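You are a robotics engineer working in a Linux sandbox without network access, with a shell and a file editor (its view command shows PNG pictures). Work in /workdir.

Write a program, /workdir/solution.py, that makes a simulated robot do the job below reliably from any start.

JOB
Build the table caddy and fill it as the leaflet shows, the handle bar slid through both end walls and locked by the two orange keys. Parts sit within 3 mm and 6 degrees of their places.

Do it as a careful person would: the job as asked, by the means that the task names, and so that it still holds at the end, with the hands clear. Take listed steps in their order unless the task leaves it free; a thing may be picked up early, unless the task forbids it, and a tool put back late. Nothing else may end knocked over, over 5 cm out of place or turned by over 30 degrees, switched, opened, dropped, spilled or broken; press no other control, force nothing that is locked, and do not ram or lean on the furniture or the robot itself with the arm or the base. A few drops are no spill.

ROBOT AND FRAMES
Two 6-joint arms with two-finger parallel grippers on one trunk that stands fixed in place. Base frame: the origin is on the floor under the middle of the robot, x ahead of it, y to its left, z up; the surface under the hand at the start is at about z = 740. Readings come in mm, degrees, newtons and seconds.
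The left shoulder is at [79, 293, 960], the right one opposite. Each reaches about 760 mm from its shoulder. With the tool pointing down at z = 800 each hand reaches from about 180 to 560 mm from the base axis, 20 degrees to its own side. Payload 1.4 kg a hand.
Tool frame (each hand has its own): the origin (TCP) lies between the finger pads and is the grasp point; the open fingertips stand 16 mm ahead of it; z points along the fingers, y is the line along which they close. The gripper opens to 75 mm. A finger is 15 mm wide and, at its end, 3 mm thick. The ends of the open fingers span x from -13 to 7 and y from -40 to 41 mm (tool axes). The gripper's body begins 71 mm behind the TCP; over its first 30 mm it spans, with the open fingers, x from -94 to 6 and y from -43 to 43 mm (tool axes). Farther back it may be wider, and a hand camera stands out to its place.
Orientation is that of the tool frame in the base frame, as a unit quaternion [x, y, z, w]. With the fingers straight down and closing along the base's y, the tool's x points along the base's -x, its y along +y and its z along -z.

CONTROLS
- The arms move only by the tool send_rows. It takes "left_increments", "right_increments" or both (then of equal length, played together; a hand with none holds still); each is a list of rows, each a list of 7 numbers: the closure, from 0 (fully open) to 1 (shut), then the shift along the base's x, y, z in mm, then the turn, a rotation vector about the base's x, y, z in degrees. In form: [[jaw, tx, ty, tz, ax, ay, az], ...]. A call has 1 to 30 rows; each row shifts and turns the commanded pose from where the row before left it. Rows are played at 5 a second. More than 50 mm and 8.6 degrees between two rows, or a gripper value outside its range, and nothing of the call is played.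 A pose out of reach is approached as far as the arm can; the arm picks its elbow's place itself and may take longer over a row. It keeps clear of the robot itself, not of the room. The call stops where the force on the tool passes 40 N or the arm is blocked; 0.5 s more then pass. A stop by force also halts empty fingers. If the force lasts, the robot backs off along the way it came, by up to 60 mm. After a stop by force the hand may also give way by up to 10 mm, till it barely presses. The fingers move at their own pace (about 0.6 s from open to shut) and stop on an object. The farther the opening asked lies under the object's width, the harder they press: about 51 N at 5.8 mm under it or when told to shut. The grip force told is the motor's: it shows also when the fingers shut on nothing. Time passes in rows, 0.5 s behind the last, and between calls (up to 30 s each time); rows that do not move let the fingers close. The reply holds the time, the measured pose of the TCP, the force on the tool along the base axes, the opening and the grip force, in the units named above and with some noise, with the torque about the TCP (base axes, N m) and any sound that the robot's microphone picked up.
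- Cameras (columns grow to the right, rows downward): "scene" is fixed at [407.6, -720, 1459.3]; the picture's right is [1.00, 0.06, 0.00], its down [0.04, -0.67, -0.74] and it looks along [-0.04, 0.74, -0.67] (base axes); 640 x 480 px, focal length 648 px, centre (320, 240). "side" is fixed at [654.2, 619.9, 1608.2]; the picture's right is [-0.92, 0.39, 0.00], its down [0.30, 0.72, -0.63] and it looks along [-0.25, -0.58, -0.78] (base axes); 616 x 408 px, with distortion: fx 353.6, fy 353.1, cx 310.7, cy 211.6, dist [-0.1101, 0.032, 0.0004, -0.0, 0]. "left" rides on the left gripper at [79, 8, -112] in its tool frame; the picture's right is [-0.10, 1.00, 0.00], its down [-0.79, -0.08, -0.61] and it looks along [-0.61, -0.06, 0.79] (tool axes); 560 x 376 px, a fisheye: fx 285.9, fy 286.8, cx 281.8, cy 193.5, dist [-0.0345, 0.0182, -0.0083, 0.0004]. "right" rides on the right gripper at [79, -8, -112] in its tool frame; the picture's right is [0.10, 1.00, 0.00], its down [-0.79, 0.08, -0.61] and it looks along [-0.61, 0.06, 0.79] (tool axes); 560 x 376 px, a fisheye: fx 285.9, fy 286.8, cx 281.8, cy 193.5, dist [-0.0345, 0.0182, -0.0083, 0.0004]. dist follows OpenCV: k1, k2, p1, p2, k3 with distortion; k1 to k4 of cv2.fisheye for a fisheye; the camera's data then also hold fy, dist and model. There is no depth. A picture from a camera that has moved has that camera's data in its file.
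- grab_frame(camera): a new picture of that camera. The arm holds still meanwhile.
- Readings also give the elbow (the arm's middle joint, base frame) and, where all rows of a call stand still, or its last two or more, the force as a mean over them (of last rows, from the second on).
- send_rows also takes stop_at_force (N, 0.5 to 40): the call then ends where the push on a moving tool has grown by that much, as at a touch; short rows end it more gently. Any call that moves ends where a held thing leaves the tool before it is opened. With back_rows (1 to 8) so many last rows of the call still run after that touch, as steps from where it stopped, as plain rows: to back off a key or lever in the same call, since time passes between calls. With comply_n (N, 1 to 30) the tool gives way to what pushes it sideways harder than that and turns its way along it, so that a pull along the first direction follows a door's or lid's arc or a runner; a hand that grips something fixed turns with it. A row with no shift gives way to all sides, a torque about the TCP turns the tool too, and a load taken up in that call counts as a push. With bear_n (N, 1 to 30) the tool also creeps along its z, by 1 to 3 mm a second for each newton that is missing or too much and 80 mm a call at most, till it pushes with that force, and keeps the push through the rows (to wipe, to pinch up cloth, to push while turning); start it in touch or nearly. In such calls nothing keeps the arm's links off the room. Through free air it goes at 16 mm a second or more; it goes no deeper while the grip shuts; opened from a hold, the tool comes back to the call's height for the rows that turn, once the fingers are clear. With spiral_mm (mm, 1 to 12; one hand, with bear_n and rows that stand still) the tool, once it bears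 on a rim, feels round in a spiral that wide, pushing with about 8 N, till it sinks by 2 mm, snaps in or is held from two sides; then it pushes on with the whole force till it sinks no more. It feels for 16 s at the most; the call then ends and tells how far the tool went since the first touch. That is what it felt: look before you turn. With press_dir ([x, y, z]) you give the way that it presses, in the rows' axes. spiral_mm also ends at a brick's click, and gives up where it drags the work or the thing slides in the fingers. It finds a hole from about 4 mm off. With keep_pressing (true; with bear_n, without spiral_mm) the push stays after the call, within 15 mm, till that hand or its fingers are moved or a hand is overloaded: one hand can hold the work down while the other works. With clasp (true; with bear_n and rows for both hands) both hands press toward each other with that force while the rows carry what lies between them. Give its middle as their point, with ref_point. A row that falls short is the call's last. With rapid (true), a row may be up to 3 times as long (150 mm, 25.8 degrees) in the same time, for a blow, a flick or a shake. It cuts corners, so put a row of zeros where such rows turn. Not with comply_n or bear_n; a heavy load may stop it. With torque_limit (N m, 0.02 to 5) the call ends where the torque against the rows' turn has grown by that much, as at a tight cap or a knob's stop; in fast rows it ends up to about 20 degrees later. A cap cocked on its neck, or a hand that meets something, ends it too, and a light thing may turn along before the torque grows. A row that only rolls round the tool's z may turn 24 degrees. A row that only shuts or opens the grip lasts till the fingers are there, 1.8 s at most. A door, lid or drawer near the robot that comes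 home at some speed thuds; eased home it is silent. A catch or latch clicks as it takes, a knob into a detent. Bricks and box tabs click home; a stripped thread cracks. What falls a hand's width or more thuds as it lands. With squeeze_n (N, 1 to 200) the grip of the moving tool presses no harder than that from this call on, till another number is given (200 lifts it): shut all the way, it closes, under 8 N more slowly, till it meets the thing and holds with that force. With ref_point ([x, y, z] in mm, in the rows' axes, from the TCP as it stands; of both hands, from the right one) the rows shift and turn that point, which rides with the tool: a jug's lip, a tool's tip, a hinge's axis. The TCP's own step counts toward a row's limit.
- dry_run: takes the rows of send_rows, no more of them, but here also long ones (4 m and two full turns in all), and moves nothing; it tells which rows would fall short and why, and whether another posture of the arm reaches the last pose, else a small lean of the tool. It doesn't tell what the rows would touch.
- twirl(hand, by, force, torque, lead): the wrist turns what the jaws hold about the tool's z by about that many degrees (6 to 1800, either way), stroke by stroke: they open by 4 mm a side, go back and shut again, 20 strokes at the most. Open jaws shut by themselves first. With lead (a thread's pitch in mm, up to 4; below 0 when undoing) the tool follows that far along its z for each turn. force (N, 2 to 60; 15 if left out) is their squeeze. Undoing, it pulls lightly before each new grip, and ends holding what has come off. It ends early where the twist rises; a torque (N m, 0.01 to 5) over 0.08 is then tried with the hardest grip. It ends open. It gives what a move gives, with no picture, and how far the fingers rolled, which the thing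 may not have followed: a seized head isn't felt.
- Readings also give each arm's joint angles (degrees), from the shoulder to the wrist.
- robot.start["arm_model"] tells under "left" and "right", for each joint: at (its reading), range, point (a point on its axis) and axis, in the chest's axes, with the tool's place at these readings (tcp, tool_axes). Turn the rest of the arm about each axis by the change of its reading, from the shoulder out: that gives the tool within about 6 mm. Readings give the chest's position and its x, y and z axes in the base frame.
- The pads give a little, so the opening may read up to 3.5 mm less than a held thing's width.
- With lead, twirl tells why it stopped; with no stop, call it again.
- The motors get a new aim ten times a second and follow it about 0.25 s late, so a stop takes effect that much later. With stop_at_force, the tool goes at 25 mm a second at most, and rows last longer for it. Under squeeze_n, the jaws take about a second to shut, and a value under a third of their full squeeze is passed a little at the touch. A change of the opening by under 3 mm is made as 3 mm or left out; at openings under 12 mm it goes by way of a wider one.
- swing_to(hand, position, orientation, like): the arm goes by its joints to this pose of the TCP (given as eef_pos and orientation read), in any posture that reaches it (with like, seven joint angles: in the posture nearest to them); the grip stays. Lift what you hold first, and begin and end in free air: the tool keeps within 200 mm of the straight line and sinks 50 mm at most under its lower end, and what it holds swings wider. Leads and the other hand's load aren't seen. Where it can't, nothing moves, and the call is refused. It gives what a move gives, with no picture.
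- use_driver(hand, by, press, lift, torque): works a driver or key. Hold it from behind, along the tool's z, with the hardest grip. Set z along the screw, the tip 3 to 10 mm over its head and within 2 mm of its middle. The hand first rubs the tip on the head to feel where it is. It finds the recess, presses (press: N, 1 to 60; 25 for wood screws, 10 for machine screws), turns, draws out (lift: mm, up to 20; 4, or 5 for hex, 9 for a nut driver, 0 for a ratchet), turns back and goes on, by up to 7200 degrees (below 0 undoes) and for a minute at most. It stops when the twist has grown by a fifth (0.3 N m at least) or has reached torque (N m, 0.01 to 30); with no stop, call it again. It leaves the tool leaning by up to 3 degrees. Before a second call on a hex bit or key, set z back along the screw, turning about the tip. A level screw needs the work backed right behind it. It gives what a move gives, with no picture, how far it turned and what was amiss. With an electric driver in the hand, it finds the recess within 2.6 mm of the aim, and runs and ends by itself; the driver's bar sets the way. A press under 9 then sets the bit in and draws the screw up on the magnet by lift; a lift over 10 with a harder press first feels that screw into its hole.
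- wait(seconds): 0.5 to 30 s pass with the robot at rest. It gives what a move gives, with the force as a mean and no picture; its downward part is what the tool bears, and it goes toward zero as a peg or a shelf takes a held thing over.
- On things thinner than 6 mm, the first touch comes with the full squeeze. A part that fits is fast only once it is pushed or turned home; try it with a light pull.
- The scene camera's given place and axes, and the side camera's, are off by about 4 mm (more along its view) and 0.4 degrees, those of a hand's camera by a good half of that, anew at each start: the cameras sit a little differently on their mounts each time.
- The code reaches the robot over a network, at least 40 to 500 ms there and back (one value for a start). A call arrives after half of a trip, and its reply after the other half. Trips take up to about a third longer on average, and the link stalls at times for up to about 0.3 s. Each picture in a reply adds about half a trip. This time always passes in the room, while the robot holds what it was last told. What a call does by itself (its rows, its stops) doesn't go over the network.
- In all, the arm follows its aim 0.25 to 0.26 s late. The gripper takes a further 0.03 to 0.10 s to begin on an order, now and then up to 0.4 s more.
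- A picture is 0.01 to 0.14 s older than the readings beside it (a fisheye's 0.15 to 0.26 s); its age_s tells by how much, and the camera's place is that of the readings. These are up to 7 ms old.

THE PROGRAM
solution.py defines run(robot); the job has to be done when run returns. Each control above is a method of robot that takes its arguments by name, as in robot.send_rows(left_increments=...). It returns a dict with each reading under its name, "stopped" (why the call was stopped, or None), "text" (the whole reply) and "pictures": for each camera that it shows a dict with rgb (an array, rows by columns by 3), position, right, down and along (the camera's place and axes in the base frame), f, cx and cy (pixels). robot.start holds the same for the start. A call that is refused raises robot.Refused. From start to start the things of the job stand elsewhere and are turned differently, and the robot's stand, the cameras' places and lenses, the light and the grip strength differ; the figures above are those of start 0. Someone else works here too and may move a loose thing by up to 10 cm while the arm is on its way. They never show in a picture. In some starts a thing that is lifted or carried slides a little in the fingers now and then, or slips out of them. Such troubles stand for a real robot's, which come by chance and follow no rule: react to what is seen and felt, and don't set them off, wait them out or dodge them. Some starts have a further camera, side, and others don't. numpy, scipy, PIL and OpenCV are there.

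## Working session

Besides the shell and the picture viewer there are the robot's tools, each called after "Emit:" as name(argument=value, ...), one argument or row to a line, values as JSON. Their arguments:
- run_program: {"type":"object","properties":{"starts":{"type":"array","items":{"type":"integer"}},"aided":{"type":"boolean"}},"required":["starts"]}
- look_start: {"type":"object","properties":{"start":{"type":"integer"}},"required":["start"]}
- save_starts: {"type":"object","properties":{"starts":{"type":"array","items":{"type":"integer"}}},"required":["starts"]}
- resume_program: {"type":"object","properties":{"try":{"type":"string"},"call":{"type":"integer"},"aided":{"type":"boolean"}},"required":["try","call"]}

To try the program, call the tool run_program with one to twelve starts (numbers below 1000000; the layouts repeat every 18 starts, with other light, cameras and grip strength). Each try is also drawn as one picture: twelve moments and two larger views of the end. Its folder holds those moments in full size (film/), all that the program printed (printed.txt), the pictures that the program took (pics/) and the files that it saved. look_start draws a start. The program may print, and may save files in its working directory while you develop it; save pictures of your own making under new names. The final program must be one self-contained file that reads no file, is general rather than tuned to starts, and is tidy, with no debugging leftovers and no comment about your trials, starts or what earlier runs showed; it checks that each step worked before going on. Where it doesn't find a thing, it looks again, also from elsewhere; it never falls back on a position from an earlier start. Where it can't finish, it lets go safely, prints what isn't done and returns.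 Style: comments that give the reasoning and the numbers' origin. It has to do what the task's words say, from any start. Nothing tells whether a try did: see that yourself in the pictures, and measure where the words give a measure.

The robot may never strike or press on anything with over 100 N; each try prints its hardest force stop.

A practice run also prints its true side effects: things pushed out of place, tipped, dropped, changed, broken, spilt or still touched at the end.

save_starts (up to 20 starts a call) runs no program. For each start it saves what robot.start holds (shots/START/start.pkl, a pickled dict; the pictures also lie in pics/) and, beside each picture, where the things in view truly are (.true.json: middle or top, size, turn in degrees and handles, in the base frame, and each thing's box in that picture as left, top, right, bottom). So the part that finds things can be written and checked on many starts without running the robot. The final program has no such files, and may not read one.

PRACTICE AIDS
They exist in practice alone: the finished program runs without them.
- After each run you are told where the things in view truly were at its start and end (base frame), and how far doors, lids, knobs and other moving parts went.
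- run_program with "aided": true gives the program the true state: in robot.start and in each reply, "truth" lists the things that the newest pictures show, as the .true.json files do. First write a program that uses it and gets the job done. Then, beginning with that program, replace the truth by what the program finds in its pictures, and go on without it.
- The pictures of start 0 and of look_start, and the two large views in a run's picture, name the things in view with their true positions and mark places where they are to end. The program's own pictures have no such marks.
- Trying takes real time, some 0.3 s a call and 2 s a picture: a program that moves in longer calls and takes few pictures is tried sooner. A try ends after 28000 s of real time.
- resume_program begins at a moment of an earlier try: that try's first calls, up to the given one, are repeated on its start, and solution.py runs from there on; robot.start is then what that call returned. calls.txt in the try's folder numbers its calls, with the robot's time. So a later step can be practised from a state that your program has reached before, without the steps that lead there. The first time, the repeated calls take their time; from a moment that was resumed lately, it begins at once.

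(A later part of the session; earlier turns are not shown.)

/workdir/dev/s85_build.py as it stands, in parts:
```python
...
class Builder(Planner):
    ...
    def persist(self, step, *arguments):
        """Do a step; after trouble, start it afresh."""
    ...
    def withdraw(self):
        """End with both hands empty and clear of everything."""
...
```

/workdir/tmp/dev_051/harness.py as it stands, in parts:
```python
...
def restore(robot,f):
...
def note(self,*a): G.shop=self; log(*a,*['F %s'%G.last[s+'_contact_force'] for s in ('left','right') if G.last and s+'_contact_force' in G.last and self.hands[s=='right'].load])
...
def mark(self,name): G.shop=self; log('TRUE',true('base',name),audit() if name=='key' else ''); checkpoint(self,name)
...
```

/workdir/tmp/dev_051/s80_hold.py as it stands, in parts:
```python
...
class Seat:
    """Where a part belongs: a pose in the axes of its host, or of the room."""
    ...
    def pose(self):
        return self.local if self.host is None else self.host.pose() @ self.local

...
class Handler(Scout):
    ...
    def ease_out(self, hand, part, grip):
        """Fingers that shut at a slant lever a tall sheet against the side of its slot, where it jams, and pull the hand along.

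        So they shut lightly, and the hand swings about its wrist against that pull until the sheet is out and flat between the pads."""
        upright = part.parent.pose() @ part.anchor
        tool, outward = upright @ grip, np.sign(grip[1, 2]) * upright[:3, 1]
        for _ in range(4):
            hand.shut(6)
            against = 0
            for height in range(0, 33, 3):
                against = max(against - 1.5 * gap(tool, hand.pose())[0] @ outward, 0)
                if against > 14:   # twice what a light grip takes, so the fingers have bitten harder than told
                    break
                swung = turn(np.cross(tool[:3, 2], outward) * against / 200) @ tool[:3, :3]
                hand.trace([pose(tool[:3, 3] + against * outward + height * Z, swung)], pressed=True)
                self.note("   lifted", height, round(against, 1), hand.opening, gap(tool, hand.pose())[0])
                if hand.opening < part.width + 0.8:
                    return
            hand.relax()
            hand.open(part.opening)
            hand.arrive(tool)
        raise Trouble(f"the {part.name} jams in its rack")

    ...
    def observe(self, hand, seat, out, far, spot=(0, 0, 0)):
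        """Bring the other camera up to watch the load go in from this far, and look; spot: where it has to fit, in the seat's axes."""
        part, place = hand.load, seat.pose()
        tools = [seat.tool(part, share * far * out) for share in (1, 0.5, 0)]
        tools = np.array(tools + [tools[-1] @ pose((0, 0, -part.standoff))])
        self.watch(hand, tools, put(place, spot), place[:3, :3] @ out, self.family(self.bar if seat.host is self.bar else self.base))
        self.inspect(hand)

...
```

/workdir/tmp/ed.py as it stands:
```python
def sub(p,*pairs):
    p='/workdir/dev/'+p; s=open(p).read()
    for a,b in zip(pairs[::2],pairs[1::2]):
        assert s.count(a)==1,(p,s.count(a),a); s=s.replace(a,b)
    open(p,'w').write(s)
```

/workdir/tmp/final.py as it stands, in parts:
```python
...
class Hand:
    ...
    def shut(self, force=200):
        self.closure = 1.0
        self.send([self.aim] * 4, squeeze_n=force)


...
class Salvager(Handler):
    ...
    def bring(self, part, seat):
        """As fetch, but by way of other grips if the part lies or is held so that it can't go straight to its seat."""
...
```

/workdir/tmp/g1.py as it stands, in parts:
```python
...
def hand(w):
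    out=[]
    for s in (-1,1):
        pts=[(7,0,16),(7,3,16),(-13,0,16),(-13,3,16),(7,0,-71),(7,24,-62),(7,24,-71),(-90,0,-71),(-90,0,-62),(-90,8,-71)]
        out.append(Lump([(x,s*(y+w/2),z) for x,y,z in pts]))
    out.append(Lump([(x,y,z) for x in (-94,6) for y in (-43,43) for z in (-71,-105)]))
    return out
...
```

```bash
cd /workdir; sed -n 1,141p dev/s80_hold.py; cat dev/harness.py
```

```text
from s75_scout import *

# ---------------------------------------------------------------- taking and carrying

# Doubts are sigmas along and about a frame's own axes, in mm and degrees.
IN_HAND = np.array([1.2, 0.3, 1.2, 0.4, 1.2, 0.3])   # between the pads a part can only sit off within their plane
NUDGED = flat(0.5, 0.3)                              # how far a touch may shift the caddy
LEANING = np.array([0, 0, 0, 0.4, 0, 0])             # how far the bar may rock an end wall in its notches
SLIPPING = np.array([1.2, 0, 0, 0, 0, 0])            # how far a touch may push the bar along its slots


def squared(part, grip):
    """The pads press a part flat between them: the nearest grip for which that holds."""
    closing = unit(grip[:3, 1] * ((1, 1, 0) if part.round else (0, 1, 0)))
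    r, pad = turn(np.cross(grip[:3, 1], closing)) @ grip[:3, :3], put(grip, PAD)
    return pose(pad - (pad @ closing) * closing - r @ PAD, r)


def slant(part, grip):
    """By how many degrees the fingers lean out of a sheet's plane."""
    return np.degrees(np.arcsin(abs(grip[1, 2]))) if part.slants else 0


def gripping(part, grip):
    """The tool's pose for a grip. The fingers go round a sheet that leans in its rack, but they don't lean with it."""
    tool = part.pose() @ grip
    return pose(tool[:3, 3], (part.parent.pose() @ part.anchor @ grip)[:3, :3]) if part.racked() else tool


class Seat:
    """Where a part belongs: a pose in the axes of its host, or of the room."""

    def __init__(self, host, local):
        self.host, self.local = host, local

    def pose(self):
        return self.local if self.host is None else self.host.pose() @ self.local

    def offset(self, part):
        """How far a part is from the seat, along and about the seat's axes."""
        return np.concatenate(gap(np.eye(4), inv(self.pose()) @ part.pose()))

    def tool(self, part, shift):
        """The tool's pose that holds the part this far from the seat."""
        return self.pose() @ pose(shift) @ inv(part.local())


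class Handler(Scout):
    def holder(self, part):
        return next((hand for hand in self.hands if hand.load is part), None)

    def disturb(self, doubt=NUDGED):
        """The caddy has been touched: it may have slid along, and the bar's friction may keep its end walls leaning."""
        self.base.loosen(doubt)
        if self.bar.parent is self.base:
            self.bar.loosen(SLIPPING)
        for end in self.ends:
            if self.threaded(end):
                end.loosen(LEANING)

    def threaded(self, end):
        """Whether the bar is in this end wall's slot, or just before it."""
        if end.parent is not self.base or not self.bar.known():
            return False
        return np.all(np.abs(put(inv(self.bar.pose()) @ end.pose(), (0, 0, BAR_Z))) < (100, 8, 8))

    def seat_costs(self, hand, part, seat, grips):
        return seat_costs(hand, part, seat, grips, self.obstacles([part], seat[0, 3] + 100))

    def choose(self, part, place, seat):
        """The cost, the hand and the tool's pose on the part that best suit both taking it from `place` and seating it."""
        options = []
        for hand in [hand for hand in self.hands if hand.load in (None, part)]:
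            costs, tools = pick_costs(hand, part, place, self.obstacles([part], place[0, 3]))
            fit = np.flatnonzero(np.isfinite(costs))
            if len(fit):
                costs[fit] += self.seat_costs(hand, part, seat, part.grips[fit]).min(1)
            options.append((costs.min(), hand, tools[costs.argmin()]))
        return min(options, key=lambda option: option[0])

    def can_seat(self, part, seat):
        """Whether a part can go to its seat without a change of grip, from where it is or as it is held."""
        hand = self.holder(part)
        if hand is None:
            return np.isfinite(self.choose(part, part.pose(), seat.pose())[0])
        return not hand.pinching and np.isfinite(self.seat_costs(hand, part, seat.pose(), inv(part.local())[None]).min())

    def look_at(self, hand, part):
        """Look at a part that is to be taken. Gives its support. A sheet in its rack is seen edge on; the rack vouches for it."""
        if not part.racked():
            return self.look(hand).support.get(part, 1)
        rack = part.parent
        part.loosen(4 * LEANING)   # its slot lets it lean by 4 degrees
        self.refit([self.look(hand)], rack, [flat(2.5, 0.4), flat(5, 0.8)])   # the arm's model is least sure at the end of its reach
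        return 1

    def reach_for(self, hand, part, grip, opening, wary):
        """Bring the open fingers to a part, just clear of it. False if it turns out to be elsewhere.

        wary: a loose part has to show in the picture, else it is searched for."""
        place = part.pose()
        self.note(part.name, hand.side, grip[:3, 3], grip[:3, 2])
        hand.open(opening)
        self.go(hand, hand.solve(gripping(part, grip) @ pose((0, 0, -part.standoff))))
        if self.look_at(hand, part) < SEEN and part.parent is None and wary:
            self.recover(part)
            return False
        return np.linalg.norm(gap(place, part.pose())[0]) < 12

    def refit(self, views, thing, doubts, about=None):
        """Fit a thing again with more and more doubt; a fit is kept only if these fresh pictures bear it out clearly better.

        Gives its support in each of them that should show enough of it."""
        views = [view for view in views if thing in view.support and view.shown[thing] > 20]
        supports = [view.support[thing] for view in views]
        for doubt in doubts:
            if sum(supports) + 0.2 < 0.95 * len(views):
                before = self.belief.x.copy(), self.belief.cov.copy()
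                thing.loosen(doubt, about)
                again = [self.refine(view, self.family(thing)).get(thing, 0) for view in views]
                if sum(again) > max(sum(supports) + 0.2, 0.45 * len(views)):
                    self.note("   REFIT", thing.name, np.round(supports, 2), np.round(again, 2))
                    supports = again
                else:
                    self.belief.x, self.belief.cov = before
        return supports or [1]

    def grasp(self, part, seat):
        """Close a hand on a part where it stands. Gives the hand."""
        if part.racked():
            part.stand_in(*part.home)
        for attempt in range(4):
            cost, hand, grip = self.choose(part, part.pose(), seat.pose())
            if not np.isfinite(cost):
                raise Trouble(f"no way to hold the {part.name}")
            if self.reach_for(hand, part, grip, part.opening + slant(part, grip) / 2, attempt == 0):
                part.taken_from = part.pose()
                self.close_on(hand, part, grip)
                return hand
        raise Trouble(f"the {part.name} doesn't stay in one place")

"""dev only: logging, overlays, checkpoints, truth-based start"""
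import sys,os,re,time,pickle,traceback
sys.path[:0]=['/workdir/dev','/workdir/tmp']
from s85_build import *
import s85_build as B
import tools as TL
from truth import SH,truth
np.set_printoptions(precision=2,suppress=True,linewidth=200,legacy='1.25')
class G: n=0; t=0; pic=0; last=None; t0=time.time(); log=None; truth=None; shop=None
def log(*a):
    if G.log is None: G.log=open('log.txt','a')
    print('[%d %.0fs]'%(G.n,G.t),*a,file=G.log,flush=True)
class Proxy:
    def __init__(s,r): s.r=r; s.start=r.start; s.Refused=r.Refused
    def __getattr__(s,k):
        f=getattr(s.r,k)
        def g(**kw):
            rep=f(**kw); G.n+=1; G.t=rep.get('t',G.t); G.last=rep
            if rep.get('truth'): G.truth=rep['truth']
            if rep.get('stopped'): log('STOPPED',rep['stopped'])
            for key in rep:
                if 'reach' in key or 'sound' in key or 'hear' in key: log(key,rep[key])
            return rep
        return g
def start_no(): return int(re.search(r'start(\d+)',os.getcwd()).group(1))
def snap(v,text=''):
    os.makedirs('ov',exist_ok=True); TL.save('ov/%03d.png'%G.n,TL.draw(v,2,text='%d %s'%(G.n,text)))
def short(sup): return ' '.join('%s:%d'%(t.name.replace(' ','')[:6],100*u) for t,u in sup.items())
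_look=Scout.look
def look(self,hand,*a,**k):
    v=_look(self,hand,*a,**k); log('  look',hand.side[0],short(v.support),errors(self)); snap(v,hand.side); return v
Scout.look=look
def errors(w):
    """truth minus belief of the held part, against the base"""
    def cen(p): return put(p.pose()@p.shape.axes,p.shape.box.mean(0))
    def tru(p):
        c=[t for t in G.truth or [] if p.name in t['name']]
        return min(c,key=lambda t:np.linalg.norm(t['centre']-cen(p))) if c else None
    out=''
    for h in w.hands:
        p=h.load
        if p is not None and tru(p) and tru(w.base):
            out+='| ERR %s %s tilt %s/%.0f'%(p.name,np.round(np.array(tru(p)['centre'])-tru(w.base)['centre']-cen(p)+cen(w.base),1),tru(p).get('tilt'),np.degrees(np.arccos(min(1,p.pose()[2,2]))))
    return out
def checkpoint(shop,name=''):
    r=shop.robot; shop.robot=None
    for h in shop.hands: h.robot=None
    shop.__dict__.pop('view',None)
    for h in shop.hands: h.lens.__dict__.update(source=None,raw=None,image=None,match=None,warm=None,cool=None,bright=None)
    os.makedirs('ck',exist_ok=True); pickle.dump((shop,G.n),open('ck/%d.pk'%G.n,'wb')); log('CHECKPOINT',G.n,name)
    shop.robot=r
    for h in shop.hands: h.robot=r
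def restore(robot,f):
    shop,G.n=pickle.load(open(f,'rb')); shop.robot=robot
    for h in shop.hands: h.robot=robot
    for p in shop.things:
        if isinstance(p,Part) and not hasattr(p,'home'): p.home=(p.parent,p.anchor) if p.parent in(shop.left_rack,shop.right_rack,shop.key_block) else None
    for p in shop.things:
        if isinstance(p,Part) and not hasattr(p,'slants'):
            new=end_wall(Belief()) if p in shop.ends else None
            p.slants=new.slants if new else [] if p.width>6 else [(4,2),(7,3.5),(10,9)]
            if new: p.opening,p.lift=new.opening,new.lift
    for p in shop.things:
        if isinstance(p,Part) and not hasattr(p,'webs'): p.webs=[]
        if isinstance(p,Part) and not hasattr(p,'not_at'): p.not_at=[]
    for h in shop.hands:
        h.__dict__.setdefault('pinching',False)
        if not hasattr(h.lens,'white'):
            from wb import load
            h.lens.white=View(load(os.path.dirname(f)+'/../pics/000_%s.png'%h.side)).white
    return shop
def truth_init(w,s):
    dx,dy=SH[s%18]; T=truth(s)
    w.left_rack.attach(None,level(470+dx,250+dy,758,-90),flat(2,.5)); w.right_rack.attach(None,level(470+dx,-155+dy,758,-90),flat(2,.5)); w.key_block.attach(None,level(385+dx,-295+dy,764,-90),flat(2,.5))
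    for p,y in zip(w.walls,(-45,0,45)): p.stand_in(w.left_rack,level(0,y,0))
    for p,y in zip([w.cross]+w.ends,(-45,0,45)): p.stand_in(w.right_rack,level(0,y,-12))
    for p,y in zip(w.keys,(-22,22)): p.stand_in(w.key_block,level(0,y,0))
    t=T['caddy base']; w.base.attach(None,level(*t[:2],752,t[3]),flat(2,1)); t=T['handle bar']; w.bar.attach(None,level(*t),flat(2,1)); w.cradle.attach(None,level(*t),EXACT)
    for p in w.bottles: p.attach(None,level(*T[p.name][:2],740),flat(2,0))
def true(*names):
    return ' '.join('%s %s y%s t%s;'%(t['name'],np.int32(t['centre']),t['yaw'],t.get('tilt')) for t in G.truth or [] if any(n in t['name'] for n in names))
def main(body):
    def run(robot):
        try: body(Proxy(robot))
        except Exception:
            log(traceback.format_exc())
            if G.shop: checkpoint(G.shop,'failure')
        log('real %.0f s'%(time.time()-G.t0))
    return run
def note(self,*a): G.shop=self; log(*a,*['F %s'%G.last[s+'_contact_force'] for s in ('left','right') if G.last and s+'_contact_force' in G.last and self.hands[s=='right'].load])
Workshop.note=note
def audit():
    """true places in the true base's axes"""
    T={}
    b=[t for t in G.truth or [] if 'caddy base' in t['name']]
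    if not b: return ''
    B=level(*b[0]['centre'],b[0]['yaw'])
    return ' '.join('%s %s;'%(t['name'][:6],np.round(put(inv(B),t['centre']),0).astype(int).tolist()) for t in G.truth if t is not b[0] and np.abs(put(inv(B),t['centre'])[:2]).max()<75)
def mark(self,name): G.shop=self; log('TRUE',true('base',name),audit() if name=='key' else ''); checkpoint(self,name)
Workshop.mark=mark

def trail(self,way,goal,pressed,ran):
    miss=goal-self.q; cart=np.concatenate(gap(*self.chain.place(np.array([self.q,goal]))[0]))
    with open('moves.txt','a') as f: print(G.n,self.side[0],int(pressed),int(ran),int(self.load is not None),*np.round(np.r_[way,miss,cart,STICTION,self.q,self.force],3),file=f)
Hand.trail=trail

def keep(self,views):
    """pictures for offline work on fallen parts"""
    checkpoint(self,'views')
    pickle.dump(([dict(pic=v.source,readings={k:x for k,x in v.readings.items() if k not in('pictures','truth')},name=[k for k,c in self.cameras.items() if c is v.camera][0]) for v in views],G.truth),open('ck/views%d.pk'%G.n,'wb'))
    log('TRUTH',true(*[t.name for t in self.things if not t.known()]))
Workshop.keep=keep
_init=View.__init__
def init(self,picture,*a): _init(self,picture,*a); self.source=picture
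View.__init__=init

# ---- deliberate drops, to practise the recovery
class D: armed=None; rng=np.random.default_rng(0)
_send=Hand.send
def send(self,aims,**k):
    if D.armed and self.load is not None and sys._getframe(2).f_code.co_name=='travel':
        D.armed=None; n=int(D.rng.uniform(0.15,0.85)*len(aims)); log('DROP',self.load.name,'row',n,'of',len(aims))
        r=self.robot; count=[0]
        class P:
            def send_rows(s,**kw):
                rows=kw[self.side+'_increments']
                for row in rows:
                    count[0]+=1
                    if n<count[0]<=n+3: row[0]=round(1-(self.span+8)/WIDE,2)
                return r.send_rows(**kw)
        self.robot=P()
        try: return _send(self,aims[:n+2],**k)
        finally: self.robot=r
    return _send(self,aims,**k)
Hand.send=send
def versus(w,p):
    c=put(p.pose()@p.shape.axes,p.shape.box.mean(0)); T=[t for t in G.truth or [] if p.name in t['name']]
    if not T: return 'no truth'
    t=min(T,key=lambda t:np.linalg.norm(t['centre']-c))
    return 'belief %s tilt %.0f | truth %s yaw %s tilt %s'%(np.round(c,1),np.degrees(np.arccos(np.clip(p.pose()[2,2],-1,1))),t['centre'],t['yaw'],t.get('tilt'))
_rec=Scout.recover
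def recover(self,thing):
    _rec(self,thing); log('FOUND',thing.name,versus(self,thing))
Scout.recover=recover
```

```bash
cd /workdir; cat dev/s85_build.py; sed -n 237,330p dev/s80_hold.py; cat tmp/ed.py
```

```text
from s82_site import *

# ---------------------------------------------------------------- the job's steps

SEATED = np.array([0.3, 0.3, 0.5, 0.7, 0.2, 0.2])    # a sheet's play in the caddy
SLIDING = np.array([1.5, 0.3, 0.3, 0.5, 0.1, 0.1])   # the bar's in its slots
IN_HOLE = np.array([0.3, 0.3, 0.5, 2, 2, 2])         # a key's in the bar


class Slots:
    """The line through the slots of the two end walls, as a host for the bar."""

    def __init__(self, base, ends):
        self.base, self.ends = base, ends

    def pose(self):
        base = self.base.pose()
        slots = sorted((put(inv(base) @ end.pose(), (0, 0, BAR_Z)) for end in self.ends), key=lambda slot: slot[0])
        return base @ pose(np.mean(slots, 0) * (0, 1, 1), turn(np.cross(X, unit(slots[1] - slots[0]))))


class Builder(Planner):
    def __init__(self, robot):
        super().__init__(robot)
        self.todo = self.steps()

    def pass_gate(self, hand, seat, out, gate, depth=5):
        """Move the load toward its seat, `depth` past the distance `gate` at which it may catch on a rim. out: the way back.

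        The arm's friction scatters each try by about as much as the fit forgives, so it draws back and tries again."""
        part = hand.load
        for attempt in range(12):
            aside = self.rng.normal(0, 0.15 * attempt * (attempt > 1), 3) * (1 - out ** 2)   # the estimate itself may be a little off
            hand.arrive(seat.tool(part, (gate + 4) * out + aside))
            self.inspect(hand)
            hand.arrive(seat.tool(part, (gate + 4) * out + aside))
            before = seat.offset(part)   # dev
            hand.trace([seat.tool(part, far * out + aside) for far in np.linspace(gate + 2, gate - depth, int(depth))], pressed=True)
            self.disturb()
            self.note("gate", gate, before, seat.offset(part))
            # The table backs the caddy, so the readings tell for a sheet. The bar may push the caddy along, and a bottle may swing aside.
            if out[2] == 0 or part.round or seat.offset(part)[2] > gate - depth / 2:
                self.base.loosen(flat(2 * abs(out[0]), 0))
                self.inspect(hand)
                self.note("   seen", seat.offset(part))
            offset = seat.offset(part)[:3]
            if offset @ out < gate - depth / 2 and np.linalg.norm(np.cross(offset, out)) < 5:
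                return
        raise Trouble(f"the {part.name} doesn't go in")

    def push_home(self, hand, seat, push=4):
        """Aim below the seat: the arm gives way by a millimetre for each 1.7 N. Gives the height that is left."""
        part = hand.load
        for deeper in (0, 3, 6):
            hand.glide(seat.tool(part, -(push + deeper) * Z), 4, pressed=True)
            self.disturb()
            if seat.offset(part)[2] > 0.6:
                self.inspect(hand)
            self.note("home", seat.offset(part))
            if seat.offset(part)[2] > 7:   # more than a finger in the way accounts for; a harder push would wrench it from the grip
                raise Trouble(f"the {part.name} sticks on its way down")
            if seat.offset(part)[2] < 0.8:
                break
        return max(seat.offset(part)[2], 0)

    def stands(self, part, views):
        """Whether these fresh pictures show a part that was let go, at or near where it was left."""
        return max(self.refit(views, part, [flat(3, 0), flat(7, 0)] if part.round else [free(2, 1.5), free(5, 4)])) > SEEN

    def measure(self, part, seat):
        """Look from both hands how far from its seat a part is that was let go."""
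        if not self.stands(part, [self.look(hand) for hand in self.hands]):
            part.lose()
            raise Trouble(f"the {part.name} isn't where it was put")
        self.note("checked", part.name, seat.offset(part))
        return seat.offset(part)

    def check(self, part, seat):
        offset = self.measure(part, seat)
        if np.linalg.norm(offset[:3]) > 2.2 or np.linalg.norm(offset[3:]) > 4:   # within what the job allows, less the estimate's error
            raise Trouble(f"the {part.name} doesn't sit at its place")

    def skirt_bottles(self, hand, seat):
        """An end wall passes the bottles at 4 mm, which is within the arm's scatter on a long way. So it comes down farther out."""
        part, outward = hand.load, seat.local[:3, :3].T @ unit(seat.local[:3, 3])
        tools = [seat.tool(part, height * Z + 6 * outward) for height in (part.entry + 12, 56)]   # to 8 mm over the walls' tops
        if hand.chain.margin(hand.solve(tools)).min() > 0.5:
            for tool in tools:
                self.note("skirt", seat.offset(part))
                hand.arrive(tool, 2.5)
            self.note("skirt", seat.offset(part))

    def fit_sheet(self, part, seat):
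        """The 9 mm tabs may catch on their slots; notches on the 48 mm walls' tops, then on the walls' own notches halfway down.

        On the chamfers of those a sheet may stall as low as 21.2 mm, so it has to go well beyond before it counts as through."""
        gates = [(8.5, 5)] if part in self.walls else [(48, 5), (26, 10)]
        hand, seat, out = self.bring(part, seat)
        self.observe(hand, seat, out, gates[0][0] + 4)
        if part in self.ends:
            self.skirt_bottles(hand, seat)
        for gate, depth in gates:
            self.pass_gate(hand, seat, out, gate, depth)
        left = self.push_home(hand, seat)   # where a finger was in the way, the sheet drops the rest when it is let go
        self.release(hand, seat.host, seat.local, SEATED + (0, 0, left, 0, left / 3, 0))
        self.check(part, seat)

    def set_down(self, hand, seat):
        """A bottle has 4 mm of play in its cell, so it is centred just above the floor. If it were pressed on it, the wrist would skid."""
        part = hand.load
        for height in (1.2, 1.5, 2, 2.5, 3, 3):
            hand.glide(seat.tool(part, height * Z), 2)
            self.note("down", seat.offset(part))
            if np.linalg.norm(seat.offset(part)[:2]) < 0.9:
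                break
        self.release(hand, seat.host, seat.local @ pose(seat.offset(part)[:3] * (1, 1, 0)), flat(1.5, 0))

    def fit_bottle(self, part, seat):
        """In the hand a bottle's tilt is hard to see. Once it stands, its cap tells its place well, and it is shifted by what is left."""
        if part.parent is not self.base:
            hand, seat, out = self.bring(part, seat)
            self.observe(hand, seat, out, 52)
            self.pass_gate(hand, seat, out, 48)
            hand.arrive(seat.tool(part, 7 * Z))
            self.inspect(hand)
            self.set_down(hand, seat)
        for good_enough in (1.4, 1.7, 2.0):   # of the 3 mm allowed, about 1 goes to the estimate's error
            if np.linalg.norm(self.measure(part, seat)[:2]) < good_enough:
                return
            self.note("TRIM")
            hand = self.grasp(part, seat)
            seat = Seat(self.base, level(*seat.local[:3, 3], yaw_of(inv(self.base.pose()) @ part.pose())))
            hand.glide(shifted(hand.pose(), 4 * Z), 2)
            self.set_down(hand, seat)
        self.check(part, seat)

    def fit_bar(self):
        """The bar's tip meets the near wall 148 mm and the far wall 36 mm before home; between, it goes in short stages."""
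        part = self.bar
        hand, seat, out = self.bring(part, Seat(Slots(self.base, self.ends), np.eye(4)))
        for gate, stops in ((148, (135, 105, 75, 48)), (36, (22, 1.5))):
            self.observe(hand, seat, out, gate + 4, (gate - 89) * out)
            self.pass_gate(hand, seat, out, gate, 7.5)   # deep, since a wall that is hit leans away by 2 mm
            for far in stops:
                hand.glide(seat.tool(part, far * out), 4, pressed=True)
                self.disturb(flat(2, 1))
                self.inspect(hand)
                self.note("slid", far, seat.offset(part), self.base.pose()[:2, 3])
                if seat.offset(part)[:3] @ out > far + 4:
                    raise Trouble("the handle bar sticks")
        self.release(hand, self.base, inv(self.base.pose()) @ seat.pose() @ pose(seat.offset(part)[:3] * X), SLIDING)
        for hand in self.hands:
            self.look(hand)
        self.note("bar", seat.offset(part), self.spare(1), self.spare(-1))

    def spare(self, side):
        """The gap between the end wall and a key in the bar's hole; side: which end of the bar, in its own axes."""
        bar = self.bar.pose()
        return KEY_X - 6 - max(side * put(inv(bar) @ end.pose(), (0, 0, BAR_Z))[0] for end in self.ends)

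    def fit_key(self, part, side):
        """The end wall stands 10 mm above the bar and close by the hole, so the key passes its top a little farther out."""
        hand, seat, out = self.bring(part, Seat(self.bar, level(side * KEY_X, 0, 3, 90)))
        self.observe(hand, seat, out, 21)
        outward = seat.local[:3, :3].T @ (side * X)
        self.note("spare", self.spare(side), self.spare(-side))
        for height in (32, 22):
            hand.arrive(seat.tool(part, height * Z + max(3.5 - self.spare(side), 0) * outward))
        self.pass_gate(hand, seat, out, 17)   # the stem's length
        self.push_home(hand, seat, 2)
        if not any(key.parent is self.bar for key in self.keys):
            self.bare_hole(hand, seat, side)
        elif abs(self.off_centre()) > 0.7:   # back to the middle, which sets the walls upright
            self.shift_bar(hand, seat, -self.off_centre() - 0.7 * np.sign(self.off_centre()))
        self.release(hand, seat.host, seat.local, IN_HOLE)
        self.check(part, seat)
        if all(key.parent is self.bar for key in self.keys):
            self.centre_bar(part, seat)

    def bare_hole(self, hand, seat, side):
        """Push the bar on by the key at this side, until its other hole stands clear of the wall. The arm gives way."""
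        for beyond in (0.5, 1.0, 2.0, 3.0):
            if self.spare(-side) < 0.5:
                self.shift_bar(hand, seat, -side * (max(self.spare(side), 0) + beyond))

    def fit_second_key(self, part, first):
        side = np.sign(first.local()[0, 3])
        if self.spare(-side) < -0.3:
            seat = Seat(self.bar, first.anchor)
            hand = self.grasp(first, seat)
            self.bare_hole(hand, seat, side)
            self.release(hand, seat.host, seat.local, IN_HOLE)
        self.fit_key(part, -side)

    def off_centre(self):
        """How far the bar is from the caddy's middle, along its own x."""
        return -(inv(self.bar.pose()) @ self.base.pose())[0, 3]

    def shift_bar(self, hand, seat, by):
        """Push the bar along its slots by the key that is in hand."""
        key, bar = hand.load, self.bar
        hand.glide(shifted(seat.tool(key, 0.5 * Z), by * bar.pose()[:3, 0]), 2, pressed=True)
        moved = (inv(bar.pose()) @ key.pose())[0, 3] - seat.local[0, 3]
        bar.attach(self.base, bar.local() @ pose(moved * X), SLIDING)
        self.disturb(flat(1, 0.5))
        self.inspect(hand)
        self.note("pushed", round(by, 1), seat.offset(key), bar.local()[:3, 3], round(self.spare(1), 1), round(self.spare(-1), 1))

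    def review(self, parts, height):
        """Look at the caddy from both hands, each from where the parts' places over the base show best at this height."""
        lower, top = [self.base, *self.walls, self.cross], put(self.base.pose(), height * Z)[2]
        groups = [(placed(self.family(part)), placed(lower), self.bodies(self.family(part) + lower), np.r_[part.pose()[:2, 3], top])
                  for part in parts]
        self.disturb()
        for hand in self.hands:
            def doubt(tool):
                return max(np.sqrt(np.trace(np.linalg.inv(self.insight(hand, tool, *group))[:2, :2])) for group in groups)

            self.vantage(hand, put(self.base.pose(), 75 * Z), doubt, self.swept(self.partner(hand)))
        return [self.look(hand) for hand in self.hands]

    def review_bottles(self):
        """The bottles stand loose, and the end walls will hem them in. One that was nudged since it was placed is done again."""
        seats = [(part, local) for part, local in self.steps() if part.round and part.parent is self.base]
        for part, _ in seats:
            part.loosen(flat(0.8, 0))
        views = self.review([part for part, _ in seats], 75)
        for part, local in seats:
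            if not self.stands(part, views):
                part.lose()
            self.note("review", part.name, part.known() and Seat(self.base, local).offset(part)[:2])
            if not part.known() or np.linalg.norm(Seat(self.base, local).offset(part)[:2]) > 2.2:
                self.todo.insert(0, (part, local))
        if not all(part.known() for part in self.bottles):
            self.regroup()

    def centre_bar(self, key, seat):
        """Leaning walls let the locked bar sit up to 3.3 mm off the middle. It is pushed back by a key."""
        for beyond in (0.5, 1.0, 1.5, 2.0):
            self.bar.loosen(SLIDING)
            self.review([self.bar], BAR_Z)
            self.note("review", round(self.off_centre(), 1), self.bar.doubt(self.base))
            if abs(self.off_centre()) < 1.4:
                return
            hand = self.grasp(key, seat)
            self.shift_bar(hand, seat, -self.off_centre() - beyond * np.sign(self.off_centre()))
            self.release(hand, seat.host, seat.local, IN_HOLE)
        raise Trouble("the handle bar doesn't stay in the middle")

    def fit(self, part, local):
        if part is self.bar:
            self.fit_bar()
        elif part in self.keys:
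            other = self.keys[part is self.keys[0]]
            if other.parent is self.bar:
                self.fit_second_key(part, other)
            else:
                self.fit_key(part, max((1, -1), key=self.spare))
        elif part.round:
            self.fit_bottle(part, Seat(self.base, local))
        else:
            self.fit_sheet(part, Seat(self.base, local))

    def regroup(self):
        """After trouble: get both hands clear, draw the empty ones back, and find what was dropped."""
        for hand in self.hands:
            self.get_clear(hand)
        for hand in self.hands:
            if hand.load is None:
                self.go(hand, REST)
        if self.bar.parent is self.base:
            self.bar.loosen(3 * SLIPPING)
        for part, _ in self.steps():
            if part.last_seen is not None and not part.known():
                for thing in (self.base, self.bar, *self.bottles):   # it may have hit something loose
                    if thing.known() and thing.parent is None:
                        thing.loosen(flat(3, 2 * (not thing.round)))
                self.recover(part)

    def persist(self, step, *arguments):
        """Do a step; after trouble, start it afresh."""
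        for attempt in range(7):
            try:
                if attempt:
                    self.regroup()
                return step(*arguments)
            except (Trouble, self.robot.Refused, ValueError) as trouble:   # the last: a fit or a plan had nothing to go on
                reason = str(trouble)
                self.note("TROUBLE", trouble)
        raise Trouble(reason)

    def fit_up_to(self, last):
        while self.todo and self.todo[0][0] is not last:
            self.persist(self.fit, *self.todo[0])
            self.mark(self.todo[0][0].name)
            del self.todo[0]

    def build(self):
        self.persist(self.survey)
        self.mark("survey")
        # Each further drag has to gain more, until any place will do at which the job is possible.
        if not any(self.persist(self.place_base, reluctance) for reluctance in (1, 1.5, 3, 6, 20, 100)):
            raise Trouble("can't bring the base to a good place")
        self.mark("base")
        self.fit_up_to(self.ends[0])
        self.persist(self.review_bottles)
        self.fit_up_to(None)

    def put_down(self, hand):
        """Leave a load on a free place on the table, or else on whatever lies right below it."""
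        try:
            self.set_aside(hand.load, [self.base.pose()])
        except Trouble:
            if hand.load is not None:
                hand.glide(shifted(hand.pose(), (TABLE - hand.pose()[2, 3] + 20) * Z), 4, pressed=True, stop_at_force=15)
                hand.load = None

    def withdraw(self):
        """End with both hands empty and clear of everything."""
        for hand in self.hands:
            self.get_clear(hand)
            if hand.load is not None:
                self.put_down(hand)
                self.get_clear(hand)
        for hand in self.hands:
            self.go(hand, REST)


def run(robot):
    builder = Builder(robot)
    try:
        builder.build()
        print("The caddy is built and filled.")
    except Exception as trouble:   # whatever it was, the hands have to let go and draw back
        builder.note(__import__("traceback").format_exc())   # dev
        print(f"Stopped: {trouble}. Not done: {', '.join(part.name for part, _ in builder.todo)}.")
    for _ in range(3):
        try:
            return builder.withdraw()
        except Exception as trouble:
            print(f"While drawing back: {trouble}.")
        self.go(hand, hand.solve(seat.tool(part, (part.entry + 12) * out)))
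        return hand, seat, out

    def observe(self, hand, seat, out, far, spot=(0, 0, 0)):
        """Bring the other camera up to watch the load go in from this far, and look; spot: where it has to fit, in the seat's axes."""
        part, place = hand.load, seat.pose()
        tools = [seat.tool(part, share * far * out) for share in (1, 0.5, 0)]
        tools = np.array(tools + [tools[-1] @ pose((0, 0, -part.standoff))])
        self.watch(hand, tools, put(place, spot), place[:3, :3] @ out, self.family(self.bar if seat.host is self.bar else self.base))
        self.inspect(hand)

    def inspect(self, hand):
        """Look at the load from both hands. It may have slid in the fingers since the last time, which shows from the side."""
        part, pads = hand.load, hand.pose() @ pose(PAD)
        part.loosen(IN_HAND * (0.5, 0.2, 0.5, 0.2, 0.5, 0.2), pads)
        before = part.local()   # dev
        views = [self.look(self.partner(hand)), self.look(hand)]
        supports = self.refit(views, part, [IN_HAND * (size, 1, size, 1, size, 1) for size in (3, 8)], pads)
        slid = np.concatenate(gap(inv(before) @ pose(PAD), inv(part.local()) @ pose(PAD)))   # dev
        if np.abs(slid).max() > 1.5:   # dev
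            self.note("   SLID", slid)
        if np.mean(supports) < SEEN:
            raise Trouble(f"can't see how the {part.name} sits in the fingers")

    def release(self, hand, host, local, doubt):
        """Let go of the load, which is taken to stand at this pose, and draw the fingers back."""
        part = hand.load
        if not part.round:   # a bottle isn't pressed down, and would be shifted by it
            hand.relax()
        hand.load = None
        hand.open(hand.span + 8)
        part.attach(host, local, doubt)
        hand.glide(hand.pose() @ pose((0, 0, -part.standoff)), 6)
        self.disturb()
def sub(p,*pairs):
    p='/workdir/dev/'+p; s=open(p).read()
    for a,b in zip(pairs[::2],pairs[1::2]):
        assert s.count(a)==1,(p,s.count(a),a); s=s.replace(a,b)
    open(p,'w').write(s)
```

```bash
cd /workdir; python - <<'E'
import sys; sys.path.insert(0,'tmp')
from ed import sub
sub('s80_hold.py','''        for _ in range(4):
            hand.shut(6)
            against = 0
''','''        for limit in (15, 20, 25, 30):   # a light grip takes 7 mm; if the fingers bit harder than told, they may not the next time
            hand.shut(6)
            against = 0
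''','''                if against > 14:   # twice what a light grip takes, so the fingers have bitten harder than told
''','''                if against > limit:
''')
E
cat > tmp/res85.py <<'E'
import sys; sys.path.insert(0,'/workdir/dev')
from harness import *
@main
def run(robot):
    w=restore(robot,'/workdir/runs/060_start85/ck/474.pk'); del w.todo[0]
    part,local=w.todo[0]
    w.note('rack',w.right_rack.pose()[:3,3])
    w.persist(w.fit,*w.todo[0]); w.mark(part.name)
    w.withdraw()
E
cp tmp/res85.py solution.py; head -5 runs/060_start85/calls.txt; sed -n 472,477p runs/060_start85/calls.txt
```

```text
1 2.5 s send_rows
2 3.9 s wait
3 4.3 s grab_frame
4 7.8 s send_rows
5 9.2 s wait
472 890.2 s grab_frame
473 892.5 s wait
474 892.9 s grab_frame
475 896.3 s send_rows
476 903.1 s send_rows
477 904.4 s wait
```

Emit:
resume_program(
  try="060_start85",
  call=474,
)

```text
start 85: the program ran to its end; ended at 1015 s after 62 calls; force stops 0; side effects: none; picture: runs/061_start85/film.png
truly, at the start (base frame, mm): caddy base middle [450.0, 30.0, 746.0], turned 6.0 degrees; side wall middle [525.0, 200.0, 778.0], turned -90.0 degrees; side wall middle [615.0, 200.0, 778.0], turned -90.0 degrees; tabbed divider middle [570.0, 200.0, 778.0], turned -90.0 degrees; cross divider middle [525.0, -205.0, 770.0], turned -90.0 degrees; end wall middle [570.0, -205.0, 815.0], turned -90.0 degrees; end wall middle [615.0, -205.0, 815.0], turned -90.0 degrees; handle bar middle [425.0, -180.0, 758.0], turned -90.0 degrees; orange key middle [463.0, -345.0, 770.0], turned -90.0 degrees; orange key middle [507.0, -345.0, 770.0], turned -90.0 degrees; salt shaker middle [571.0, -22.0, 780.0], turned -178.0 degrees; pepper shaker middle [435.0,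 238.0, 780.0], turned -85.0 degrees; sauce bottle middle [354.0, 351.0, 791.0], turned 100.0 degrees; mustard bottle middle [511.0, 343.0, 791.0], turned -125.0 degrees; red letter v middle [465.0, -590.0, 783.0], turned -90.0 degrees; red letter s middle [465.0, -650.0, 783.0], turned -90.0 degrees
truly, at the end (base frame, mm): caddy base middle [393.0, 24.0, 746.0], turned -104.0 degrees; side wall middle [447.0, 10.0, 772.0], turned -104.0 degrees; side wall middle [338.0, 37.0, 772.0], turned -104.0 degrees; tabbed divider middle [392.0, 23.0, 772.0], turned 76.0 degrees; cross divider middle [392.0, 24.0, 776.0], turned 166.0 degrees; end wall middle [406.0, 78.0, 821.0], turned 166.0 degrees; end wall middle [379.0, -31.0, 821.0], turned 166.0 degrees; handle bar middle [425.0, -180.0, 758.0], turned -90.0 degrees; orange key middle [463.0, -345.0, 770.0], turned -90.0 degrees; orange key middle [507.0, -345.0, 770.0], turned -90.0 degrees; salt shaker middle [413.0, -9.0, 792.0], turned 156.0 degrees; pepper shaker middle [425.0, 44.0, 792.0], turned -159.0 degrees; sauce bottle middle [359.0, 3.0, 803.0], turned 87.0 degrees; mustard bottle middle [371.0, 58.0, 803.0], turned 177.0 degrees
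```

```bash
cd /workdir; cat runs/061_start85/log.txt | cut -c1-170
```

```text
[474 0s] rack [ 568.79 -207.16  758.  ]
[474 0s] end wall right [-10.67  -1.74 110.54] [-0.63  0.17 -0.75]
[478 903s]   look r leftra:100 rightr:100 base:97 sidewa:53 tabbed:89 sidewa:86 crossd:76 endwal:86 saltsh:86 pepper:82 sauceb:79 mustar:63 handle:87 endwal:91 
[481 909s]   look r leftra:100 rightr:100 base:96 sidewa:55 tabbed:89 sidewa:71 crossd:76 endwal:81 saltsh:79 pepper:85 sauceb:92 mustar:48 handle:91 endwal:71 
[484 917s]    lifted 0 7.2 9.5 [-4.04  0.09 -1.3 ]
[485 919s]    lifted 3 13.2 10.4 [-3.58  0.9  -1.12]
[491 930s]    lifted 0 7.0 9.5 [-3.97  1.22 -1.04]
[492 932s]    lifted 3 12.9 10.6 [-2.97  0.63 -1.07]
[493 934s]    lifted 6 17.4 12.3 [ 1.01  0.66 -0.13]
[494 936s]    lifted 9 15.8 12.9 [1.8  0.25 5.79]
[495 937s]    lifted 12 13.1 12.9 [2.26 0.09 7.53]
[496 938s]    lifted 15 9.8 12.0 [ 2.62  0.73 13.51]
[497 940s] STOPPED stopped in row 2 (right hand): the held thing left the tool; the commanded pose is now the measured one
[497 940s]    lifted 18 5.8 5.6 [ 9.85  0.71 20.78]
[498 942s]    shut 5.3
[503 957s]   look l rightr:49 keyblo:94 base:95 tabbed:26 sidewa:69 crossd:77 endwal:100 saltsh:57 pepper:92 sauceb:64 mustar:85 handle:62 key:91 key:91 endwal:43 
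[505 960s]   look r leftra:96 rightr:98 keyblo:99 sidewa:73 crossd:54 endwal:79 saltsh:87 pepper:55 mustar:78 handle:89 key:92 key:88 endwal:74 
[505 960s]    SLID [-0.4  -0.34 12.79  0.17  2.17  0.24]
[505 960s] skirt [ 6.94 -0.34 79.53 -0.23 -2.68 -0.32]
[506 962s] skirt [ 2.38  6.9  91.27  0.17 -0.28  0.07] F [2.4, 2.2, -1.1]
[507 965s] skirt [ 0.18  7.98 56.17  0.43 -0.32 -0.11] F [-0.1, 0.4, 0.3]
[512 970s]   look l rightr:82 keyblo:95 base:95 tabbed:9 sidewa:60 crossd:67 endwal:100 saltsh:60 pepper:92 sauceb:74 mustar:90 handle:78 key:95 key:87 endwal:77 
[514 973s]   look r leftra:98 rightr:98 keyblo:98 sidewa:67 crossd:0 endwal:91 endwal:57 saltsh:71 pepper:59 sauceb:87 mustar:79 handle:82 key:94 key:93 
[514 973s]    SLID [-0.33  0.28  2.78 -0.34 -0.76 -0.06]
[516 978s] gate 48 [-0.57  0.19 52.29 -0.    0.3   0.05] [ 1.35  0.81 42.79  0.32 -0.28  0.07] F [-0.2, -1.2, 0.8]
[520 982s]   look l rightr:88 keyblo:96 base:97 sidewa:58 crossd:72 endwal:95 endwal:72 saltsh:60 pepper:92 sauceb:80 mustar:75 handle:80 key:87 key:91 
[522 984s]   look r leftra:98 rightr:98 keyblo:98 base:100 sidewa:51 tabbed:61 endwal:89 endwal:64 saltsh:40 pepper:64 sauceb:83 mustar:73 handle:85 key:94 key:91 
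[524 990s] gate 26 [ 0.93 -0.31 29.42 -0.07 -0.12  0.11] [ 0.6   0.4  15.31 -0.06 -0.04 -0.01] F [0.5, 0.6, 0.6]
[525 993s] home [-0.12  0.34 -2.11 -0.06  0.26 -0.07] F [-1.3, -0.2, 8.4]
[530 1000s]   look l rightr:95 keyblo:97 base:98 sidewa:53 crossd:81 endwal:100 saltsh:64 pepper:96 sauceb:80 mustar:80 handle:85 key:91 key:91 endwal:80 
[532 1003s]   look r leftra:100 rightr:97 keyblo:98 base:100 sidewa:64 tabbed:55 crossd:0 endwal:86 endwal:80 saltsh:52 pepper:67 sauceb:73 mustar:70 handle:83 key:95 key
[532 1003s] checked end wall [ 0.09  0.1  -0.31  0.1   0.05  0.15]
[532 1003s] TRUE  
[532 1003s] CHECKPOINT 532 end wall
[536 1015s] real 891 s
```

```bash
cd /workdir; for f in runs/045_start49 runs/046_start53 runs/057_start75 runs/057_start89; do grep -A9 "lifted" $f/log.txt | tail -9 | grep -v look | cut -c1-150; done
python - <<'E'
import sys; sys.path.insert(0,'tmp')
from ed import sub
sub('s80_hold.py','''                against = max(against - 1.5 * gap(tool, hand.pose())[0] @ outward, 0)
''','''                pulled = -gap(tool, hand.pose())[0] @ outward
                against = np.clip(against + 1.5 * pulled, 0, None if pulled > 0 else 7)   # more would keep the fingers prised open
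''')
E
cat > tmp/res85b.py <<'E'
import sys; sys.path.insert(0,'/workdir/dev')
from harness import *
@main
def run(robot):
    w=restore(robot,'/workdir/runs/060_start85/ck/474.pk'); del w.todo[0]
    part,local=w.todo[0]
    hand,seat,out=w.bring(part,Seat(w.base,local))
    w.observe(hand,seat,out,52)
E
cp tmp/res85b.py solution.py
```

```text
[388 716s]    shut 5.7
[397 744s]    SLID [-2.91 -0.03  3.16  0.1   0.81  0.06]
[408 758s] gate 48 [ 0.65 -1.97 51.73 -0.17 -0.16 -0.01] [ 0.29  0.7  40.31  0.16 -0.18  0.15] F [1.3, 1.9, -0.4]
[382 747s]    shut 5.5
[389 767s]    SLID [-0.34  0.09  5.5   0.12 -0.21 -0.07]
[400 784s] gate 48 [ 0.79 -0.01 51.03  0.12 -0.05 -0.03] [ 0.88  0.66 42.38  0.08 -0.05 -0.02] F [-0.6, 0.4, 0.7]
[432 836s]    shut 5.4
[440 859s]    SLID [ 0.71 -0.06  2.32 -0.07  0.34  0.17]
[451 876s] gate 48 [ 0.58  0.67 50.86  0.04 -0.1  -0.01] [ 0.53  0.66 42.3   0.03 -0.02 -0.06] F [0.3, -0.6, 0.9]
[465 742s]    shut 5.4
[473 767s]    SLID [-0.57  0.08 11.51  0.08 -2.47 -0.05]
[484 780s] gate 48 [ 1.58  0.65 50.65  0.22 -0.42  0.11] [ 1.2   0.11 43.34  0.14 -0.21 -0.16] F [1.0, 0.4, 1.7]
```

Emit:
resume_program(
  try="060_start85",
  call=474,
)

```text
start 85: the program ran to its end; ended at 960 s after 32 calls; force stops 0; side effects: cd end1 is still touched; picture: runs/062_start85/film.png
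truly, at the start (base frame, mm): caddy base middle [450.0, 30.0, 746.0], turned 6.0 degrees; side wall middle [525.0, 200.0, 778.0], turned -90.0 degrees; side wall middle [615.0, 200.0, 778.0], turned -90.0 degrees; tabbed divider middle [570.0, 200.0, 778.0], turned -90.0 degrees; cross divider middle [525.0, -205.0, 770.0], turned -90.0 degrees; end wall middle [570.0, -205.0, 815.0], turned -90.0 degrees; end wall middle [615.0, -205.0, 815.0], turned -90.0 degrees; handle bar middle [425.0, -180.0, 758.0], turned -90.0 degrees; orange key middle [463.0, -345.0, 770.0], turned -90.0 degrees; orange key middle [507.0, -345.0, 770.0], turned -90.0 degrees; salt shaker middle [571.0, -22.0, 780.0], turned -178.0 degrees; pepper shaker middle [435.0, 238.0, 780.0], turned -85.0 degrees; sauce bottle middle [354.0, 351.0, 791.0], turned 100.0 degrees; mustard bottle middle [511.0, 343.0, 791.0], turned -125.0 degrees; red letter v middle [465.0, -590.0, 783.0], turned -90.0 degrees; red letter s middle [465.0, -650.0, 783.0], turned -90.0 degrees
truly, at the end (base frame, mm): caddy base middle [392.0, 24.0, 746.0], turned -104.0 degrees; side wall middle [447.0, 10.0, 772.0], turned -104.0 degrees; side wall middle [338.0, 37.0, 772.0], turned -104.0 degrees; tabbed divider middle [392.0, 24.0, 772.0], turned 76.0 degrees; cross divider middle [392.0, 24.0, 776.0], turned 166.0 degrees; end wall middle [406.0, 78.0, 821.0], turned 166.0 degrees; end wall middle [376.0, -30.0, 907.0], turned 166.0 degrees; handle bar middle [425.0, -180.0, 758.0], turned -90.0 degrees; orange key middle [463.0, -345.0, 770.0], turned -90.0 degrees; orange key middle [507.0, -345.0, 770.0], turned -90.0 degrees; salt shaker middle [412.0, -9.0, 792.0], turned 156.0 degrees; pepper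 shaker middle [425.0, 44.0, 792.0], turned -159.0 degrees; sauce bottle middle [359.0, 3.0, 803.0], turned 87.0 degrees; mustard bottle middle [371.0, 58.0, 803.0], turned 177.0 degrees; leaflet middle [819.0, -46.0, 873.0], turned -96.0 degrees
```

```bash
cd /workdir; cat runs/062_start85/log.txt | grep -v look | cut -c1-170
```

```text
[474 0s] end wall right [-10.67  -1.74 110.54] [-0.63  0.17 -0.75]
[485 917s]    lifted 0 6.4 9.8 [-3.82  0.7   1.26]
[486 919s]    lifted 3 12.1 9.5 [-4.48  1.86  1.41]
[493 931s]    lifted 0 6.7 9.8 [-4.1   1.03 -2.1 ]
[494 933s]    lifted 3 12.9 10.9 [-3.14  1.31 -1.54]
[495 935s]    lifted 6 17.6 12.6 [0.57 0.05 0.25]
[496 936s]    lifted 9 7.0 12.0 [0.31 0.02 5.5 ]
[497 937s]    lifted 12 6.5 11.8 [-0.14  0.06  8.85]
[498 939s]    lifted 15 6.7 5.6 [ 9.69  2.29 18.38]
[499 941s]    shut 5.3
[506 959s]    SLID [-0.69  0.05  6.14 -0.2   3.29  0.16]
[506 959s] real 62 s
```

Emit:
resume_program(
  try="060_start85",
  call=474,
)

```text
start 85: the program ran to its end; ended at 980 s after 45 calls; force stops 0; side effects: cd end1 is still touched; picture: runs/063_start85/film.png
truly, at the start (base frame, mm): caddy base middle [450.0, 30.0, 746.0], turned 6.0 degrees; side wall middle [525.0, 200.0, 778.0], turned -90.0 degrees; side wall middle [615.0, 200.0, 778.0], turned -90.0 degrees; tabbed divider middle [570.0, 200.0, 778.0], turned -90.0 degrees; cross divider middle [525.0, -205.0, 770.0], turned -90.0 degrees; end wall middle [570.0, -205.0, 815.0], turned -90.0 degrees; end wall middle [615.0, -205.0, 815.0], turned -90.0 degrees; handle bar middle [425.0, -180.0, 758.0], turned -90.0 degrees; orange key middle [463.0, -345.0, 770.0], turned -90.0 degrees; orange key middle [507.0, -345.0, 770.0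], turned -90.0 degrees; salt shaker middle [571.0, -22.0, 780.0], turned -178.0 degrees; pepper shaker middle [435.0, 238.0, 780.0], turned -85.0 degrees; sauce bottle middle [354.0, 351.0, 791.0], turned 100.0 degrees; mustard bottle middle [511.0, 343.0, 791.0], turned -125.0 degrees; red letter v middle [465.0, -590.0, 783.0], turned -90.0 degrees; red letter s middle [465.0, -650.0, 783.0], turned -90.0 degrees
truly, at the end (base frame, mm): caddy base middle [392.0, 24.0, 746.0], turned -104.0 degrees; side wall middle [447.0, 10.0, 772.0], turned -104.0 degrees; side wall middle [338.0, 37.0, 772.0], turned -104.0 degrees; tabbed divider middle [392.0, 24.0, 772.0], turned 76.0 degrees; cross divider middle [392.0, 24.0, 776.0], turned 166.0 degrees; end wall middle [406.0, 78.0, 821.0], turned 166.0 degrees; end wall middle [376.0, -30.0, 905.0], turned 167.0 degrees; handle bar middle [425.0, -180.0, 758.0], turned -90.0 degrees; orange key middle [463.0, -345.0, 770.0], turned -90.0 degrees; orange key middle [507.0, -345.0, 770.0], turned -90.0 degrees; salt shaker middle [412.0, -9.0, 792.0], turned 156.0 degrees; pepper shaker middle [425.0, 44.0, 792.0], turned -159.0 degrees; sauce bottle middle [359.0, 3.0, 803.0], turned 87.0 degrees; mustard bottle middle [371.0, 58.0, 803.0], turned 177.0 degrees; leaflet middle [819.0, -46.0, 873.0], turned -96.0 degrees
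```

Emit:
resume_program(
  try="060_start85",
  call=474,
)

```text
start 85: the program ran to its end; ended at 961 s after 31 calls; force stops 0; side effects: cd end1 is still touched; picture: runs/064_start85/film.png
truly, at the start (base frame, mm): caddy base middle [450.0, 30.0, 746.0], turned 6.0 degrees; side wall middle [525.0, 200.0, 778.0], turned -90.0 degrees; side wall middle [615.0, 200.0, 778.0], turned -90.0 degrees; tabbed divider middle [570.0, 200.0, 778.0], turned -90.0 degrees; cross divider middle [525.0, -205.0, 770.0], turned -90.0 degrees; end wall middle [570.0, -205.0, 815.0], turned -90.0 degrees; end wall middle [615.0, -205.0, 815.0], turned -90.0 degrees; handle bar middle [425.0, -180.0, 758.0], turned -90.0 degrees; orange key middle [463.0, -345.0, 770.0], turned -90.0 degrees; orange key middle [507.0, -345.0, 770.0], turned -90.0 degrees; salt shaker middle [571.0, -22.0, 780.0], turned -178.0 degrees; pepper shaker middle [435.0, 238.0, 780.0], turned -85.0 degrees; sauce bottle middle [354.0, 351.0, 791.0], turned 100.0 degrees; mustard bottle middle [511.0, 343.0, 791.0], turned -125.0 degrees; red letter v middle [465.0, -590.0, 783.0], turned -90.0 degrees; red letter s middle [465.0, -650.0, 783.0], turned -90.0 degrees
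truly, at the end (base frame, mm): caddy base middle [392.0, 24.0, 746.0], turned -104.0 degrees; side wall middle [447.0, 10.0, 772.0], turned -104.0 degrees; side wall middle [338.0, 37.0, 772.0], turned -104.0 degrees; tabbed divider middle [392.0, 24.0, 772.0], turned 76.0 degrees; cross divider middle [392.0, 24.0, 776.0], turned 166.0 degrees; end wall middle [406.0, 78.0, 821.0], turned 166.0 degrees; end wall middle [378.0, -31.0, 910.0], turned 166.0 degrees; handle bar middle [425.0, -180.0, 758.0], turned -90.0 degrees; orange key middle [463.0, -345.0, 770.0], turned -90.0 degrees; orange key middle [507.0, -345.0, 770.0], turned -90.0 degrees; salt shaker middle [412.0, -9.0, 792.0], turned 156.0 degrees; pepper shaker middle [425.0, 44.0, 792.0], turned -159.0 degrees; sauce bottle middle [359.0, 3.0, 803.0], turned 87.0 degrees; mustard bottle middle [371.0, 58.0, 803.0], turned 177.0 degrees; leaflet middle [819.0, -46.0, 873.0], turned -96.0 degrees
```

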